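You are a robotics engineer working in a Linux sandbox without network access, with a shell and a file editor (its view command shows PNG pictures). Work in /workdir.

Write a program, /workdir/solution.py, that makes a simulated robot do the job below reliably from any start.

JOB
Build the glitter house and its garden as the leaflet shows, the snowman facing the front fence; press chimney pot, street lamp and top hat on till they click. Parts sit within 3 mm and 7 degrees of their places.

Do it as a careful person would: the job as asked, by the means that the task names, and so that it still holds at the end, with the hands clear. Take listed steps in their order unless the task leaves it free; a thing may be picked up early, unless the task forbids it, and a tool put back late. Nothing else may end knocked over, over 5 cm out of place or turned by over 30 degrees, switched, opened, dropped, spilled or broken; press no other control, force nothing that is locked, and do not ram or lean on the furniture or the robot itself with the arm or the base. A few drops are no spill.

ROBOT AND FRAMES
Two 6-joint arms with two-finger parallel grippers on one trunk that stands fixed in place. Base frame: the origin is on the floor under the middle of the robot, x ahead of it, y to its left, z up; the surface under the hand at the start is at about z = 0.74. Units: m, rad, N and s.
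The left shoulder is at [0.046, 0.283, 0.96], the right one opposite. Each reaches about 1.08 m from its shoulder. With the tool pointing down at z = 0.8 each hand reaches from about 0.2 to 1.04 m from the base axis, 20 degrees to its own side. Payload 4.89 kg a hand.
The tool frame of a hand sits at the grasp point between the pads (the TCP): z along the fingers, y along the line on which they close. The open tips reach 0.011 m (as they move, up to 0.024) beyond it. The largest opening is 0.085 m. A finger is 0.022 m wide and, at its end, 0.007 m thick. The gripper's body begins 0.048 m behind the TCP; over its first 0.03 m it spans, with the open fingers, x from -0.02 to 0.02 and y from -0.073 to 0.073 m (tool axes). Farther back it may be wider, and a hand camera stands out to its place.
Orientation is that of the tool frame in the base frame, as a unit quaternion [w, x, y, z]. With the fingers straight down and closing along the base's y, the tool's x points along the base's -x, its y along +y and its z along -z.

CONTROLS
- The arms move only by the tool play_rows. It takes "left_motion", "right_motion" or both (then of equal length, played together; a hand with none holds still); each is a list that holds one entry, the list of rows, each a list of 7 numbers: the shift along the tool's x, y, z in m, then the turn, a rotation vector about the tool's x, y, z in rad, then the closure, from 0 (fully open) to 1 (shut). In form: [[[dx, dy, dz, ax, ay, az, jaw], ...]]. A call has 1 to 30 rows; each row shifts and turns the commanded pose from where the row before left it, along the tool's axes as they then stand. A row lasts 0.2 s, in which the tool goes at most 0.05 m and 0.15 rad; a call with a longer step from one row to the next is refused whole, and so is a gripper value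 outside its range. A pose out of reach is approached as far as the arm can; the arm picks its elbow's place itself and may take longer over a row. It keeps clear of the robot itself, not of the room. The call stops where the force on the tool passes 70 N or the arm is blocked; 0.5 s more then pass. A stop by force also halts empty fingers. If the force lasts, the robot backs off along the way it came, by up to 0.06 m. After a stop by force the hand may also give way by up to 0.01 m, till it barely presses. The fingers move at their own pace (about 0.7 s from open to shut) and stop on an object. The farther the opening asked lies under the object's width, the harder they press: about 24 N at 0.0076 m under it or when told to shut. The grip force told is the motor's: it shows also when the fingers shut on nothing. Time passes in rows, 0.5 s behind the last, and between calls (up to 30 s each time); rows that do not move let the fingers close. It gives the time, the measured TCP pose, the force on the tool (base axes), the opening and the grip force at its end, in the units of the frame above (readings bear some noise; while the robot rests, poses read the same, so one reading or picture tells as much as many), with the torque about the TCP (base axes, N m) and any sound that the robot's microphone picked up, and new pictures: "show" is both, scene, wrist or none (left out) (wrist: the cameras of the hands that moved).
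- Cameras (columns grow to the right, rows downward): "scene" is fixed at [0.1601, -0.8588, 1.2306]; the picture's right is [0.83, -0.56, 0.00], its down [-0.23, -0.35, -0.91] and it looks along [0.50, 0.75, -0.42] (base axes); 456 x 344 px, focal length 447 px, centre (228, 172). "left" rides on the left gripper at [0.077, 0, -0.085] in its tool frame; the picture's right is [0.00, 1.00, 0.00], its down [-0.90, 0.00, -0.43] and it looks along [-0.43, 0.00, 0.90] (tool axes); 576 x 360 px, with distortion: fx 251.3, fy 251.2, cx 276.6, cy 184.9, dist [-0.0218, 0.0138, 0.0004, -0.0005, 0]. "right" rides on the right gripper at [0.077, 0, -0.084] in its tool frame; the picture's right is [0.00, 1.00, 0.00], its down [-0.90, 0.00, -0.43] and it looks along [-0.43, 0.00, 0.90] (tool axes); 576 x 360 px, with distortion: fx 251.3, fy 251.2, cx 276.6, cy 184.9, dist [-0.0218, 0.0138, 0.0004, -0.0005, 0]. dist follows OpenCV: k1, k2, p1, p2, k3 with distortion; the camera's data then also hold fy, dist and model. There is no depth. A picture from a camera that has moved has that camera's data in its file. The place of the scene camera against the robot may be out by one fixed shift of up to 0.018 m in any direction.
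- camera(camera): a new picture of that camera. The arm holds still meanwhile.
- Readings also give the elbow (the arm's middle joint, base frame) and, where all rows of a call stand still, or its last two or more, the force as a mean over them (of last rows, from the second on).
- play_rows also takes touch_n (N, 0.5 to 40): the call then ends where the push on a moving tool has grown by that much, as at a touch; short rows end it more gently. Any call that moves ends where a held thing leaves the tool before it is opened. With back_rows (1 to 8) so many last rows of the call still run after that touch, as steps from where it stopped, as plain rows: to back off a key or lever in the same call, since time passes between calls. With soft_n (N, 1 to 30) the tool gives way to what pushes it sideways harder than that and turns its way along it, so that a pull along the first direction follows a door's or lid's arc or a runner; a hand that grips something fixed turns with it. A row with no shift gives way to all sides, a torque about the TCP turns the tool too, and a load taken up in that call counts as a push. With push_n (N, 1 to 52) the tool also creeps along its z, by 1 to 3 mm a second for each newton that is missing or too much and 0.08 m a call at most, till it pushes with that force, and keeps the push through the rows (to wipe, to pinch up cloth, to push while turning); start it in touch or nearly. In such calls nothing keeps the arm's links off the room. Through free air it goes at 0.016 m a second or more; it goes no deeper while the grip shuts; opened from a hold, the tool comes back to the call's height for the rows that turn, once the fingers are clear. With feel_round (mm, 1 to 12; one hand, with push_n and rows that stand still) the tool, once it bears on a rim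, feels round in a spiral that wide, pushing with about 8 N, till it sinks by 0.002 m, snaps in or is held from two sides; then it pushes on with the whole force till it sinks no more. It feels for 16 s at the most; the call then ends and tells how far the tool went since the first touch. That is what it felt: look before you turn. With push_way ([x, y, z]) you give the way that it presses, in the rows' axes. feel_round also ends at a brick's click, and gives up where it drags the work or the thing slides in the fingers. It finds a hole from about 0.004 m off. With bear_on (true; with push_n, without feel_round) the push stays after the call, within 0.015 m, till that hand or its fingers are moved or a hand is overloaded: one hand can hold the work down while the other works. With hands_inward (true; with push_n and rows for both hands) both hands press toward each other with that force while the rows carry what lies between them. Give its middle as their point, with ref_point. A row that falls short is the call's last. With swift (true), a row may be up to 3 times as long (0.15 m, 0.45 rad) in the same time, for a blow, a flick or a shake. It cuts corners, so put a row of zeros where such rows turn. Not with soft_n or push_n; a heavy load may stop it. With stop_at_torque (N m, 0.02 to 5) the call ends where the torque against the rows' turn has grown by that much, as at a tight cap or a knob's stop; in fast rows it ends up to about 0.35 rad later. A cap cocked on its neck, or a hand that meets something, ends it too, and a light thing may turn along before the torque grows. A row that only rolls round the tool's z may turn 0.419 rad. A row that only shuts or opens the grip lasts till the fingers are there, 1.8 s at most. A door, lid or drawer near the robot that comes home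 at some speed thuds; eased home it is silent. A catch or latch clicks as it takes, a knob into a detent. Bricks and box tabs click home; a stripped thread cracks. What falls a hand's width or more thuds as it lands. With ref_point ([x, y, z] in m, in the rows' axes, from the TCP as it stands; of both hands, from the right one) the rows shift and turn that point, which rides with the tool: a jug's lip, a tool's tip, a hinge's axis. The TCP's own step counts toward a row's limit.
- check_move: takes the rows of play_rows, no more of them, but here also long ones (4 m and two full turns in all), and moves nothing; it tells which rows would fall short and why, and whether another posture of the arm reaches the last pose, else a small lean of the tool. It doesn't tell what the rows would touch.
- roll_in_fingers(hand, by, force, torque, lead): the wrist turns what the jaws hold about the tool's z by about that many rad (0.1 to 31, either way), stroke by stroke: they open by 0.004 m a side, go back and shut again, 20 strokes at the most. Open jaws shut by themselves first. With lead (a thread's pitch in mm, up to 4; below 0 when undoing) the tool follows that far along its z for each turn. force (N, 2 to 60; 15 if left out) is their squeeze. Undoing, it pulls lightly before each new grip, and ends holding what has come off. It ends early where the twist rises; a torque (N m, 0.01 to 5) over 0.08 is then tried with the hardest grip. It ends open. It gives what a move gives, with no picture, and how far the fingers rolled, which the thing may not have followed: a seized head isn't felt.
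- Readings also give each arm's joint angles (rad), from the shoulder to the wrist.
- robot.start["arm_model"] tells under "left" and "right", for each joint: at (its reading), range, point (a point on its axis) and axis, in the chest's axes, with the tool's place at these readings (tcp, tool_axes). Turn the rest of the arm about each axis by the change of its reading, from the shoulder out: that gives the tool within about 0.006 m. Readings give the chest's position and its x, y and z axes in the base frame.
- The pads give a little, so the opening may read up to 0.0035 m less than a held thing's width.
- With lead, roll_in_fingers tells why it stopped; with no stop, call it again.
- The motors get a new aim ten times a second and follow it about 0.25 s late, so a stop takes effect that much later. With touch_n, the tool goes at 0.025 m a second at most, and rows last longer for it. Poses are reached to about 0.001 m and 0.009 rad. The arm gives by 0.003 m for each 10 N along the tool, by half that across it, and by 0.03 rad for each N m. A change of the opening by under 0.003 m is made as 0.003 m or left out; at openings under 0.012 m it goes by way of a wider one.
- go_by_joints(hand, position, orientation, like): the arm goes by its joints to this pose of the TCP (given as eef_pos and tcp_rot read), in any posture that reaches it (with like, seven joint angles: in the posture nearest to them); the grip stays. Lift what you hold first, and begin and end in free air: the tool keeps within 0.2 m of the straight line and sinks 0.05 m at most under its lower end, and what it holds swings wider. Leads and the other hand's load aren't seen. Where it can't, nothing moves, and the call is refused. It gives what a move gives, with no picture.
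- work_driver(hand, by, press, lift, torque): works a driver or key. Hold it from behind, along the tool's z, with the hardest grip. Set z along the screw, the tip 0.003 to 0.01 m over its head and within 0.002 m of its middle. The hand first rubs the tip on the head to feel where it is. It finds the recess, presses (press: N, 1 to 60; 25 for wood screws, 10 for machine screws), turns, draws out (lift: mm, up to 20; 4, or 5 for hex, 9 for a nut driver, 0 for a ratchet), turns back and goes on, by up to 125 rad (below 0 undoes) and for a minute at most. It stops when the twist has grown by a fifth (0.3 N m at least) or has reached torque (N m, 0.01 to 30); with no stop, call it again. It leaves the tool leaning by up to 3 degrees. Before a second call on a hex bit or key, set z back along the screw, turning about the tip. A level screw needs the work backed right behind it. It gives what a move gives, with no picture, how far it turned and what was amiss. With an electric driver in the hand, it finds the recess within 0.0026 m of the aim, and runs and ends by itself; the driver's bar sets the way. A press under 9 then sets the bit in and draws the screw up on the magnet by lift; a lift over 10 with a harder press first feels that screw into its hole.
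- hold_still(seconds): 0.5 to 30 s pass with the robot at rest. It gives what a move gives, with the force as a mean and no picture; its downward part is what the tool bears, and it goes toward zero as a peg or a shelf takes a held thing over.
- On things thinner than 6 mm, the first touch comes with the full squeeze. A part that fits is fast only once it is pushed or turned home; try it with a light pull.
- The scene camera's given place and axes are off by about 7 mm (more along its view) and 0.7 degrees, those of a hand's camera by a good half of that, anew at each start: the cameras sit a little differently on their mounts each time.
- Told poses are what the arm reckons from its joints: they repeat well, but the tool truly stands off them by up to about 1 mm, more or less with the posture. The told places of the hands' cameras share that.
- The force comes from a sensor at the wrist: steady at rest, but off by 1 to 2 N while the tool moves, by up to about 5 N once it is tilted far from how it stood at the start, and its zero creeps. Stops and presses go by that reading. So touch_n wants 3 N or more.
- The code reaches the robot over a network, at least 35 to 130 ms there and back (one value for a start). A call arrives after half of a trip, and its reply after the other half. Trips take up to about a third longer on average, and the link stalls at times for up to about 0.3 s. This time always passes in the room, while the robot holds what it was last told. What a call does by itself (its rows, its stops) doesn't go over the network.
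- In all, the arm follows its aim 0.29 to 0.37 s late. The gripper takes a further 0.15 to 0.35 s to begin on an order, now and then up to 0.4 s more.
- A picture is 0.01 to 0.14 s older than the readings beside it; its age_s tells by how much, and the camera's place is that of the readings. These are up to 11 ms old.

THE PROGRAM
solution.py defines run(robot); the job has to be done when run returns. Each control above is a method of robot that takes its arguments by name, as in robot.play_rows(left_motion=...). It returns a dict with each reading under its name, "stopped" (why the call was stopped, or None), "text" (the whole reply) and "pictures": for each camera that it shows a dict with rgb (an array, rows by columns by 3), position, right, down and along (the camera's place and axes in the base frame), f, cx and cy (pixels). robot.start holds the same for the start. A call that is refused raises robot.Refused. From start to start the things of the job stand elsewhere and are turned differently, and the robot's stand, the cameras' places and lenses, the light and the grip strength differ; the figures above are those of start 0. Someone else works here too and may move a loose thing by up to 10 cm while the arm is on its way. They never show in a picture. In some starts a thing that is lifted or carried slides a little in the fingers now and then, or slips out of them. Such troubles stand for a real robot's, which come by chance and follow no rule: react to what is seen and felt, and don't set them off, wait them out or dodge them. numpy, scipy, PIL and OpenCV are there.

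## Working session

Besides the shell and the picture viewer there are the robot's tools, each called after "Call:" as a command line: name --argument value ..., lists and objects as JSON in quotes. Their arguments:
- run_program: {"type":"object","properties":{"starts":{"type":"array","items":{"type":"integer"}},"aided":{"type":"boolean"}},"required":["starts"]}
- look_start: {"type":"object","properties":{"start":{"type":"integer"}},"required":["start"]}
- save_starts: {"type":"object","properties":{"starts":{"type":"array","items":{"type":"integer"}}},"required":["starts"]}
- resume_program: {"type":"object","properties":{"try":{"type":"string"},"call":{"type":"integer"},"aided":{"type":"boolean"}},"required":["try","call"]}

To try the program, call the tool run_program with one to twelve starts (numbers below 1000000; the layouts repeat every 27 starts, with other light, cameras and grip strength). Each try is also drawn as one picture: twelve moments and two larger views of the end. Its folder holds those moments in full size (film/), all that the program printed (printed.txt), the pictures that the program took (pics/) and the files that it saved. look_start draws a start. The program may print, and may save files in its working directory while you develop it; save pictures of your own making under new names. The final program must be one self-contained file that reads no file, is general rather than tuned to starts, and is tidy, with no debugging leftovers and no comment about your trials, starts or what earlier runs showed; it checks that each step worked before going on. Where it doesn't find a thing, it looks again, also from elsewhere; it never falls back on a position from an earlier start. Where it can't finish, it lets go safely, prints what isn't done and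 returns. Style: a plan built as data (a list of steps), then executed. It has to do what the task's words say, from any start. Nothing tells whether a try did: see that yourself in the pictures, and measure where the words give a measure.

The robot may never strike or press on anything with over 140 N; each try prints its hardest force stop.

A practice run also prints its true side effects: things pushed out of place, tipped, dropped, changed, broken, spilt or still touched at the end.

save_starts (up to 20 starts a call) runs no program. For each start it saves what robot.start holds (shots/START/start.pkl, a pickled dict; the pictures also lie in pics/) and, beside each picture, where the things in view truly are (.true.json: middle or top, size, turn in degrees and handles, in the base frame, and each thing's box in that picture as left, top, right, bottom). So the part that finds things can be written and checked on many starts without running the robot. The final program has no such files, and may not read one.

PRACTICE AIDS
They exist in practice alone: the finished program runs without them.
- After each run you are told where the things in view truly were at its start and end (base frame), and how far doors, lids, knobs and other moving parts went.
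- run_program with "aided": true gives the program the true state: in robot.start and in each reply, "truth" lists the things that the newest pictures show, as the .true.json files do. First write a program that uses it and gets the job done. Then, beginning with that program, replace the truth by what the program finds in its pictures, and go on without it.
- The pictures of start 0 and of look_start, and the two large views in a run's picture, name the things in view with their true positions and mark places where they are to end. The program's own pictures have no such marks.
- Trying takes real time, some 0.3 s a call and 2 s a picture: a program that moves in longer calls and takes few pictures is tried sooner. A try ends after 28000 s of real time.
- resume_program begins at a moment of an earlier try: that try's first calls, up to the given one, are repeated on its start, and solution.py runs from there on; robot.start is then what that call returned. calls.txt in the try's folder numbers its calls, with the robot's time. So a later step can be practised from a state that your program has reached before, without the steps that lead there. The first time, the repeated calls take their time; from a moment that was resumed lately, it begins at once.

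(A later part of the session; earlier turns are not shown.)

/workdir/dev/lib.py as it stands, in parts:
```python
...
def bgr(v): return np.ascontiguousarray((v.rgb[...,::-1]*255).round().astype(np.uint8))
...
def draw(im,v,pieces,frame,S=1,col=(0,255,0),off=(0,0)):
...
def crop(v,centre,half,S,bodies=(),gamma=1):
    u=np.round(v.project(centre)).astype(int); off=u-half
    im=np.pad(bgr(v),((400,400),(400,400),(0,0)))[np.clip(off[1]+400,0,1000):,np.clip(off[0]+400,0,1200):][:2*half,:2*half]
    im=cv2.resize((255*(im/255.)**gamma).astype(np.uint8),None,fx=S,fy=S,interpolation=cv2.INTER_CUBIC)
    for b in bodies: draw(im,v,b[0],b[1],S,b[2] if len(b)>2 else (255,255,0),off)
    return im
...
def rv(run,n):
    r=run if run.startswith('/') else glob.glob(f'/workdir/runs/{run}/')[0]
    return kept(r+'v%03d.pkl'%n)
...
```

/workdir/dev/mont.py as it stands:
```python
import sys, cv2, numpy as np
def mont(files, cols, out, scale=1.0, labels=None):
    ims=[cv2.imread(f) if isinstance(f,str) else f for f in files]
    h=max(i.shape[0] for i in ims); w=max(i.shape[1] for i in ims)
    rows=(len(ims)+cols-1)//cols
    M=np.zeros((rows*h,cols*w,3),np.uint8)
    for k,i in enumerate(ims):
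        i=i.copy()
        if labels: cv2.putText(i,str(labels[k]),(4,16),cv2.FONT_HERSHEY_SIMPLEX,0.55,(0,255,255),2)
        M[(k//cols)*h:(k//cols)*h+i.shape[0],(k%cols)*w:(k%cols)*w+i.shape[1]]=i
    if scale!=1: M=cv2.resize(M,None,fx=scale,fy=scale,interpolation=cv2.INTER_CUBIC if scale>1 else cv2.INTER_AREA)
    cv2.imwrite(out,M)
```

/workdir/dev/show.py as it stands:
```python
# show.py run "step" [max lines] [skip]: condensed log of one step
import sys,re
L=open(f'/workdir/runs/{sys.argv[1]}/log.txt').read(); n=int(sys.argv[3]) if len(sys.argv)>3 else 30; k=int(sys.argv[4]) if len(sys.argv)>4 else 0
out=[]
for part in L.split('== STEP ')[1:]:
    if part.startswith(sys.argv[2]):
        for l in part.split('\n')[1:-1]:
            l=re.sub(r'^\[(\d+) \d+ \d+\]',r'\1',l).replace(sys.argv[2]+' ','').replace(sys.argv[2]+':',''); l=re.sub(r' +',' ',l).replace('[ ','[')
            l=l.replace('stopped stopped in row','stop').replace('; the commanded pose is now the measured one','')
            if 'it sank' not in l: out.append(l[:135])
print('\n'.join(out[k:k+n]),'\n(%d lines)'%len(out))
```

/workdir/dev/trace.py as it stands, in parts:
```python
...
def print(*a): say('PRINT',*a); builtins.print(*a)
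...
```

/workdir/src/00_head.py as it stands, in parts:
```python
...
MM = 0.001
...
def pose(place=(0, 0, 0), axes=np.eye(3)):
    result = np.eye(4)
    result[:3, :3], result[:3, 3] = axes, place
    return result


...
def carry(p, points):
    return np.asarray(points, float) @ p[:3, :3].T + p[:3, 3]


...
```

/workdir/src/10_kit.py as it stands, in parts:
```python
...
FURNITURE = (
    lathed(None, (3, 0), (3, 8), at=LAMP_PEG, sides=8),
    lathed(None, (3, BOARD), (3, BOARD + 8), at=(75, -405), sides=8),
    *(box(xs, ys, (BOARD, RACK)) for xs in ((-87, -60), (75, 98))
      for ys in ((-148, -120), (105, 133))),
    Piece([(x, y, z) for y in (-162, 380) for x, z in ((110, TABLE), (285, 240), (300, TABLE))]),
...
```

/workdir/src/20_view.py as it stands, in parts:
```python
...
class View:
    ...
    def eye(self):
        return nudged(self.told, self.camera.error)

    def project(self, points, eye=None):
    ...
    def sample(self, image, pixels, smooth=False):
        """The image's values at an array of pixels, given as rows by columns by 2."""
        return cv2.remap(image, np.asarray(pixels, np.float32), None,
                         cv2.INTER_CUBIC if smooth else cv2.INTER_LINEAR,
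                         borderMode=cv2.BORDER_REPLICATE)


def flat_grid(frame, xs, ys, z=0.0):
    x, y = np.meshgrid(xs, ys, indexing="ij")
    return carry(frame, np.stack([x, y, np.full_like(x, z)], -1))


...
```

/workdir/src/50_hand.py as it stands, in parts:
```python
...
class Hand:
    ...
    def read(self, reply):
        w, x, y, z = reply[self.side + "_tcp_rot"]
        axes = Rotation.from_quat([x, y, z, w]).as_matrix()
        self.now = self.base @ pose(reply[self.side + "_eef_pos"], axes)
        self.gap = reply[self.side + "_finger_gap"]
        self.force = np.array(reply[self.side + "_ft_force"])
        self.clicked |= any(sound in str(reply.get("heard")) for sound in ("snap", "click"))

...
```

```bash
cd /workdir/dev && awk '/STEP chimney pot/{f=1} f' ../runs/028_start26/log.txt | sed -n 8,24p | cut -c1-140; echo; ./py show.py 028_start24 "snowman" 160 | grep -v -E "search|NONE" | cut -c1-130 | tail -n +7 | head -24; echo "--7"; ./py show.py 028_start7 "left wall" 44 10 | head -32 | cut -c1-100| grep -v search
```

```text
[341 767 1011] == STEP roof
[349 780 1027] search v86 chimney pot 0.00 None
[358 805 1049] search v89 chimney pot 0.00 None
[365 824 1066] search v93 chimney pot 0.07 None
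[374 849 1091] search v96 chimney pot 0.05 None
[379 865 1105] close v100 roof 0.76 [40.9 29.  41.2] t2 y-0 err [ 0.7 -0.2 -0. ] tilt 1.9/0.0 yaw -0.2
[387 882 1122] search v103 chimney pot 0.00 None
[396 907 1145] search v106 chimney pot 0.00 None
[403 925 1161] search v110 chimney pot 0.03 None
[412 950 1183] search v113 chimney pot 0.10 None
[412 950 1183] PRINT chimney pot: it is not where it was last seen
[412 950 1183] == STEP roof
[419 973 1203] close v118 roof 0.78 [40.9 28.7 41.1] t2 y-0 err [ 0.8 -0.4 -0.1] tilt 2.0/0.0 yaw -0.5
[430 1002 1232] search v121 chimney pot 0.00 None
[436 1018 1248] search v125 chimney pot 0.01 None
[440 1033 1262] search v128 chimney pot 0.00 None
[446 1048 1278] search v130 chimney pot 0.06 None

748 PRINT it is not where it was last seen
774 text ['right hand out of reach, approached as far as the arm can: row 2 (row 2: joint 3 at its end (1 is at the shoulder); sho
775 text ['right hand out of reach, approached as far as the arm can: row 1 (row 1: joint 3 at its end (1 is at the shoulder); sho
776 text ['right hand out of reach, approached as far as the arm can: row 1 (row 1: joint 3 at its end (1 is at the shoulder); sho
776 MOVEFAIL [-11.5 -6.8 -4.2] 4.481536050009607 [0.6 -1.3 0.9] [129.1 218.4 99.2] t155 y160
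791 close v182 0.31 [102.4 254.8 6.1] t95 y-171 err [-2. 1.1 -74.5] tilt 95.5/78.0 yaw -174.1
799 close v186 0.42 [101.6 263.4 -9.1] t90 y88 err [-1.7 0.8 -78.8] tilt 90.0/77.0 yaw 85.0
825 close v196 0.41 [103.3 260. -10.8] t87 y82 err [0.9 1.5 -78.9] tilt 86.8/76.0 yaw 79.3
825 PRINT there is no room to take it
834 text ['right hand out of reach, approached as far as the arm can: row 5 (row 5: joint 3 at its end (1 is at the shoulder); sho
835 text ['right hand out of reach, approached as far as the arm can: row 1 (row 1: joint 3 at its end (1 is at the shoulder); sho
836 text ['right hand out of reach, approached as far as the arm can: row 1 (row 1: joint 3 at its end (1 is at the shoulder); sho
836 MOVEFAIL [-7.4 -5.3 3.5] 0.6847087873186027 [-1.4 0.2 0.6] [139.6 250.9 126.2] t155 y-100
842 close v202 0.34 [105.6 242.4 -9. ] t90 y-109 err [-0.2 18.4 -93.8] tilt 90.0/76.0 yaw 168.3
850 close v206 0.38 [117.7 256.1 9. ] t90 y81 err [-1.9 1. -78.7] tilt 90.0/76.0 yaw 77.1
854 close v208 0.36 [101.8 319.7 0. ] t90 y-91 err [2.6 -4.4 -78.7] tilt 90.0/76.0 yaw -174.1
871 close v216 0.38 [112.4 280. -14.7] t84 y-103 err [-11.1 72.3 -145.6] tilt 84.5/76.0 yaw 153.7
879 close v220 0.37 [113.7 279.8 -9. ] t90 y51 err [-10.1 72.7 -142.8] tilt 90.0/75.0 yaw -52.1
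900 close v228 0.39 [114.1 282.6 -12. ] t87 y45 err [-12.4 75.6 -141.1] tilt 86.8/75.0 yaw -58.1
900 PRINT there is no room to take it
901 heard thud
901 stop 21 (right hand): the held thing left the tool
901 MOVEFAIL [-0.2 -0.2 0.7] 0.28509654744347973 [-0.3 0.1 0.2] [-50.9 -81.3 264.8] t170 y180
902 heard thud
--7
257 close v82 door gable 0.52 [4.9 202.8 -13. ] t0 y0 err [3. -0.9 -0.3] tilt 0.0/4.0 yaw -0.1
259 move 0.5 take 0.1 lean 10 open 23 leave 0.1 lean 10 open 21 to [5. 295. -13.] t0 y-0
265 picked gap 4.9 f 34
271 touch [0.3 -0. 9.4] [0.9 0.5 0. ]
272 push 8 [0.7 -0.2 9.4] [-0.7 1.2 9.4]
273 push 10 feel_round [-0. 1.4 9.2] [-1. -5.1 8.5]
278 touch [1.8 1.8 9.1] [-0.2 0.7 0.3]
279 push 8 [2.2 1.6 9.1] [-1.3 1.3 6.9]
280 push 10 feel_round [4.3 3.3 9. ] [-2.2 -0.7 8.6]
285 touch [-1.5 -1.5 8.8] [0.3 1. 0.1]
286 push 8 [-1. -1.7 8.8] [-0.6 1.7 7. ]
287 push 10 feel_round [-1.9 -0.5 8.5] [0. -3.6 7.4]
295 touch [0.6 0.5 13.6] [0.1 0.8 0.3]
296 push 8 [0.6 0.4 13.5] [0.7 1. 6.7]
297 push 10 feel_round [3.2 2.1 12.9] [-1.8 1.4 9.5]
302 touch [1.5 0.6 13. ] [0.1 0.8 0.2]
303 push 8 [1.6 0.8 12.9] [0.5 0.4 6.3]
304 push 10 feel_round [0.8 3.4 12.5] [-0.5 -3.2 7.4]
309 touch [-1.8 -2. 12.8] [0.3 1.2 0.1]
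310 push 8 [-0.8 -1.8 12.7] [-1.1 0.6 7. ]
311 push 10 feel_round [-0.7 1.5 12.5] [-0.8 -2.7 8.3]
313 PRINT it found no way in
315 touch [-0.4 0.6 12.5] [0.3 1.4 0.3]
332 close v90 door gable NONE
337 close v92 door gable NONE
348 close v97 door gable NONE
353 close v99 door gable NONE
355 text ['left hand out of reach, approached as far as the arm can: row 13 (row 13: joint 3 at its 
```

```bash
cd /workdir/dev && ./py show.py 028_start20 "middle fence" 80 16 | grep -E "move|PRINT|close" | cut -c1-105 | head -24; echo --23; ./py show.py 028_start23 "middle fence" 200 | grep -E "move|PRINT|close|SLIP" | cut -c1-105 | head -22; cat > k1.py <<'E'
from lib import *
ims=[]
for run,n,c in (('028_start21',248,(-7,261,16)),('028_start22',233,(20,351,16)),('028_start10',214,(124,366,-10))):
    for i in range(4):
        try: v=rv(run,n+i)
        except Exception: continue
        ts=[(carry(v.other['base'],t['centre']),t) for t in v.other['truth'] if t['name']=='picket fence']
        ts=[t for t in ts if t[0][1]>0.15]
        if ts and i==0: print(run,ts[0][0]*1000,ts[0][1]['tilt'],ts[0][1]['yaw'])
        ims.append(crop(v,np.array(c)*MM,50,2))
mont(ims,4,'/workdir/v/a.png')
E
./py k1.py
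```

```text
1039 move 0.8 take 0.2 lean 0 open 68 leave 0.1 lean 0 open 72 to [-121.3 -294. -8. ] t90 y117
1061 close v255 1.15 [-121.1 -294.8 -8.5] t82 y141 err [-1.8 -0.9 1.3] tilt 81.8/82.0 yaw -38.9
1063 move 2.3 take 0.6 lean 32 open 68 leave 0.4 lean 50 open 72 to [-65. 202. -13.] t0 y180
1100 PRINT it found no way in
1133 close v271 NONE
1133 PRINT it is not where it was last seen
1157 close v282 NONE
1162 close v284 NONE
1173 close v289 NONE
1178 close v291 0.59 [-63.5 -82.6 -9.2] t0 y0 err [-1.1 -0.3 0.1] tilt 0.0/0.0 yaw 0.2
1183 close v293 0.60 [-63.5 -82.4 -9.7] t0 y0 err [-1.1 -0. -0.4] tilt 0.0/0.0 yaw 0.4
1183 PRINT there is no room to take it
1190 close v296 0.62 [-63.3 -82.3 -9.5] t0 y0 err [-0.9 0. -0.2] tilt 0.0/0.0 yaw 0.3
1190 PRINT there is no room to take it
1205 close v303 1.14 [-119.5 -295.4 -8.5] t81 y-39 err [-1.2 -0.7 1.4] tilt 81.5/81.0 yaw -38.8
1207 move 2.4 take 0.6 lean 22 open 64 leave 0.5 lean 60 open 72 to [-65. 202. -13.] t0 y180
1244 PRINT the part left the left hand
1257 close v310 1.17 [-115.7 -297.2 -8.4] t80 y-39 err [-1.6 0.2 0.8] tilt 80.5/81.0 yaw -37.7
1261 move 2.1 take 0.3 lean 31 open 68 leave 0.4 lean 50 open 72 to [-65. 295. -13.] t0 y0
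1271 PRINT the part left the left hand
1287 close v318 1.03 [-61.7 298.2 -1.5] t90 y-84 err [-0.8 -0.2 0.6] tilt 90.0/90.0 yaw 89.4
1295 move 1.0 take 0.2 lean 0 open 68 leave 0.1 lean 0 open 72 to [-121.3 -408. -8. ] t90 y0
1317 close v322 1.11 [-122.3 -407.7 -10.5] t90 y90 err [-1.9 -0.3 1.6] tilt 90.0/90.0 yaw -89.8
1319 move 1.1 take 0.1 lean 0 open 74 leave 0.1 lean 0 open 72 to [-121.3 -294. -8. ] t90 y117
--23
1302 close v360 0.57 [3.8 380.1 -13. ] t0 y0 err [-2. -1.4 -0.1] tilt 0.0/0.0 yaw -0.1
1304 move 0.6 take 0.2 lean 20 open 23 leave 0.2 lean 20 open 21 to [-64. -24. -9.] t0 y180
1315 SLIP [-17.4 260.8 101.6] t172 y146 
1316 PRINT the part left the left hand
1331 close v368 1.19 [-19.1 271.4 -1.3] t90 y136 err [-1.5 -1.8 0.4] tilt 90.0/90.0 yaw 89.8
1337 move 0.8 take 0.2 lean 0 open 68 leave 0.2 lean 0 open 72 to [-121.2 -248. -8. ] t90 y0
1346 PRINT the part left the left hand
1362 close v376 1.17 [-18.9 271.6 -1.1] t90 y135 err [-1.4 -1.5 0.6] tilt 90.0/90.0 yaw -89.8
1368 move 0.8 take 0.2 lean 0 open 74 leave 0.2 lean 0 open 72 to [-121.2 -248. -8. ] t90 y0
1391 close v380 1.11 [-123.6 -249.3 -10.4] t90 y-90 err [-1.3 -0.7 1.3] tilt 90.0/90.0 yaw 89.5
1393 move 4.1 take 0.5 lean 40 open 68 leave 0.3 lean 40 open 72 to [-111.6 -391.3 -8. ] t90 y55
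1396 PRINT it has been moved
1406 close v386 1.17 [-59.8 -273.6 -10.4] t90 y90 err [-0.5 -0.9 1.3] tilt 90.0/90.0 yaw -89.7
1410 move 3.9 take 1.1 lean 20 open 62 leave 0.1 lean 20 open 72 to [-121.3 -294. -8. ] t90 y0
1431 close v390 1.20 [-119.9 -294.8 -8.5] t81 y-40 err [-0.9 -1.4 1. ] tilt 81.5/81.0 yaw -38.4
1435 move 0.8 take 0.2 lean 11 open 68 leave 0.1 lean 0 open 72 to [-121.3 -248. -8. ] t90 y0
1455 close v394 1.08 [-121.7 -249.5 -10.4] t90 y-91 err [-1.4 -0.9 1.3] tilt 90.0/90.0 yaw 89.3
1457 move 4.1 take 0.6 lean 40 open 64 leave 0.3 lean 40 open 72 to [-111.6 -391.3 -8. ] t90 y-57
1477 close v398 1.04 [-112.1 -394.5 -10.4] t90 y-150 err [-1.5 -1.3 1.3] tilt 90.0/90.0 yaw -89.8
1481 move 3.9 take 0.5 lean 40 open 68 leave 0.3 lean 40 open 72 to [-121.3 -248. -8. ] t90 y0
1502 close v402 1.08 [-121.7 -249.3 -10.4] t90 y-90 err [-1.4 -0.6 1.3] tilt 90.0/90.0 yaw 89.8
1504 move 4.4 take 0.6 lean 40 open 64 leave 0.3 lean 40 open 72 to [-111.6 -391.3 -8. ] t90 y55
028_start21 [ -6.851 260.075  14.948] 180 124.0
028_start22 [ 18.351 352.259  14.625] 180 114.0
028_start10 [124.958 370.478 -10.534] 121 -90.0
```

View /workdir/v/a.png

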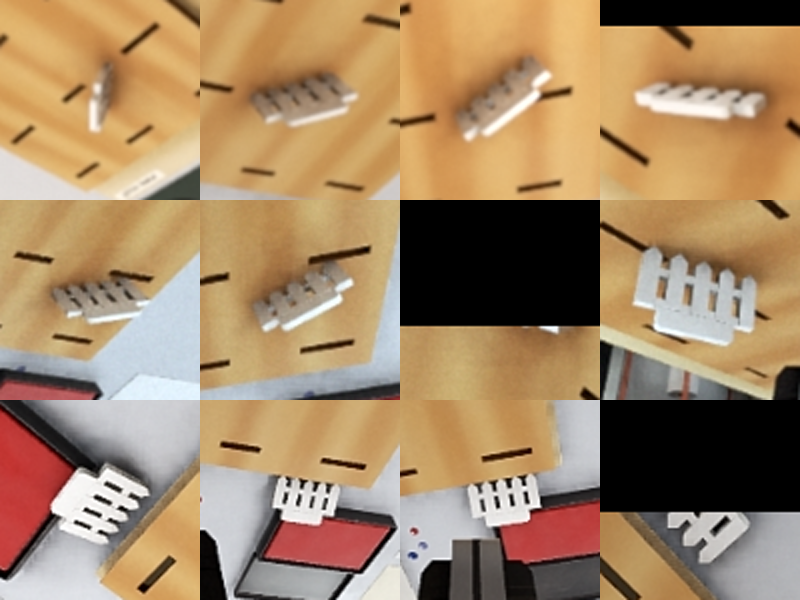

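```bash
cd /workdir/dev && cat > k2.py <<'E'
from lib import *
import re
ims=[]
for run in ('028_start10','028_start17','028_start21','028_start22','028_start23','028_start25'):
    L=open(f'/workdir/runs/{run}/log.txt').read(); n=int(re.findall(r'search v(\d+) door gable',L)[0])
    v=rv(run,n+2); im=bgr(v); draw(im,v,FURNITURE,pose(),1,(0,255,255)); ims.append(im[90:,:])
mont(ims,2,'/workdir/v/a.png')
E
./py k2.py
```

```text
(no output)
```

View /workdir/v/a.png

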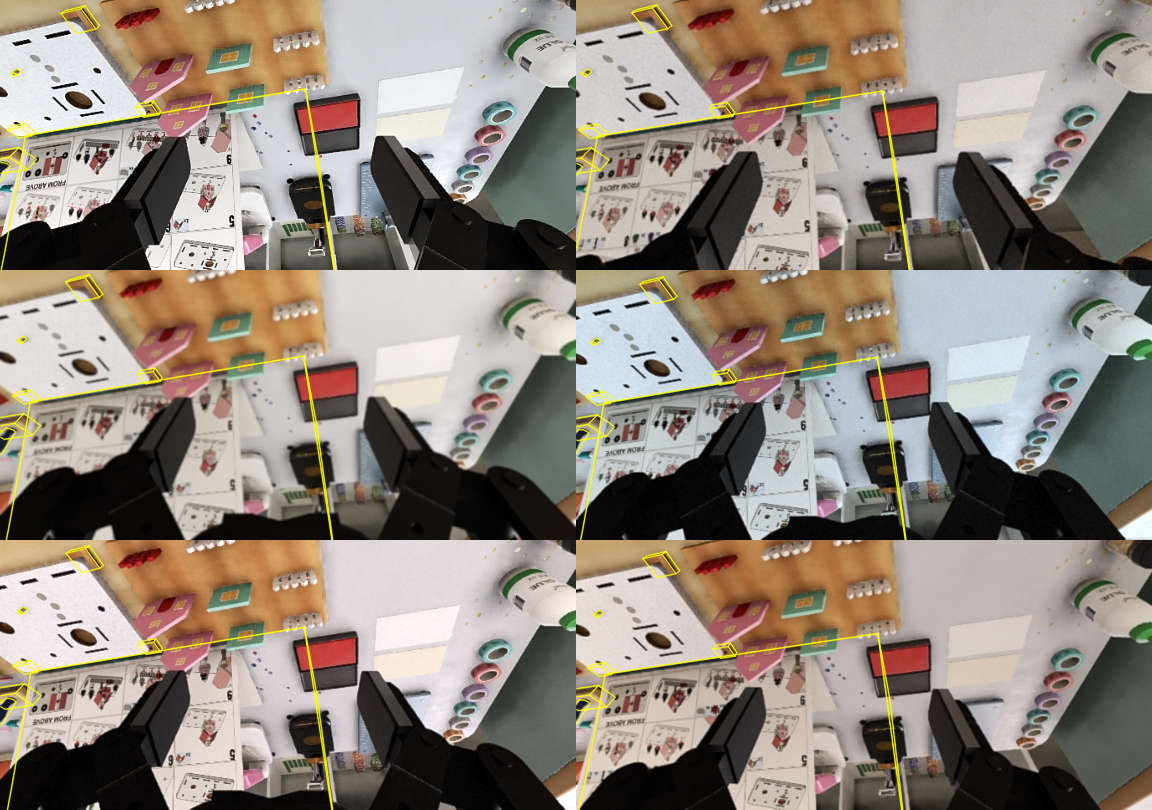

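```bash
cd /workdir/dev && cat > k3.py <<'E'
from lib import *
import re
run='028_start10'; L=open(f'/workdir/runs/{run}/log.txt').read(); n=int(re.findall(r'search v(\d+) door gable',L)[0])
ims=[]
def top(v,z):
    xs=np.arange(0.40,0.08,-0.0008); ys=np.arange(0.62,0.14,-0.0008)
    im=v.sample(bgr(v),v.project(flat_grid(pose(),xs,ys,z)),True)
    for x in range(100,400,50): r=int((0.40-x*MM)/0.0008); im[r,::3]=(0,0,255); cv2.putText(im,str(x),(0,r),0,0.4,(255,0,0))
    for y in range(150,620,50): c=int((0.62-y*MM)/0.0008); im[::3,c]=(0,0,255); cv2.putText(im,str(y),(c,395),0,0.4,(255,0,0))
    return im
for k in (n+2,n+1,215,216): ims.append(top(rv(run,k),-0.022))
mont(ims,2,'/workdir/v/a.png')
for k in (n+2,n+1,215,216): print(rv(run,k).eye[:3,3])
E
./py k3.py
```

```text
[-0.151  0.388  0.294]
[-0.15   0.169  0.294]
[-0.15   0.181  0.294]
[-0.151  0.401  0.294]
```

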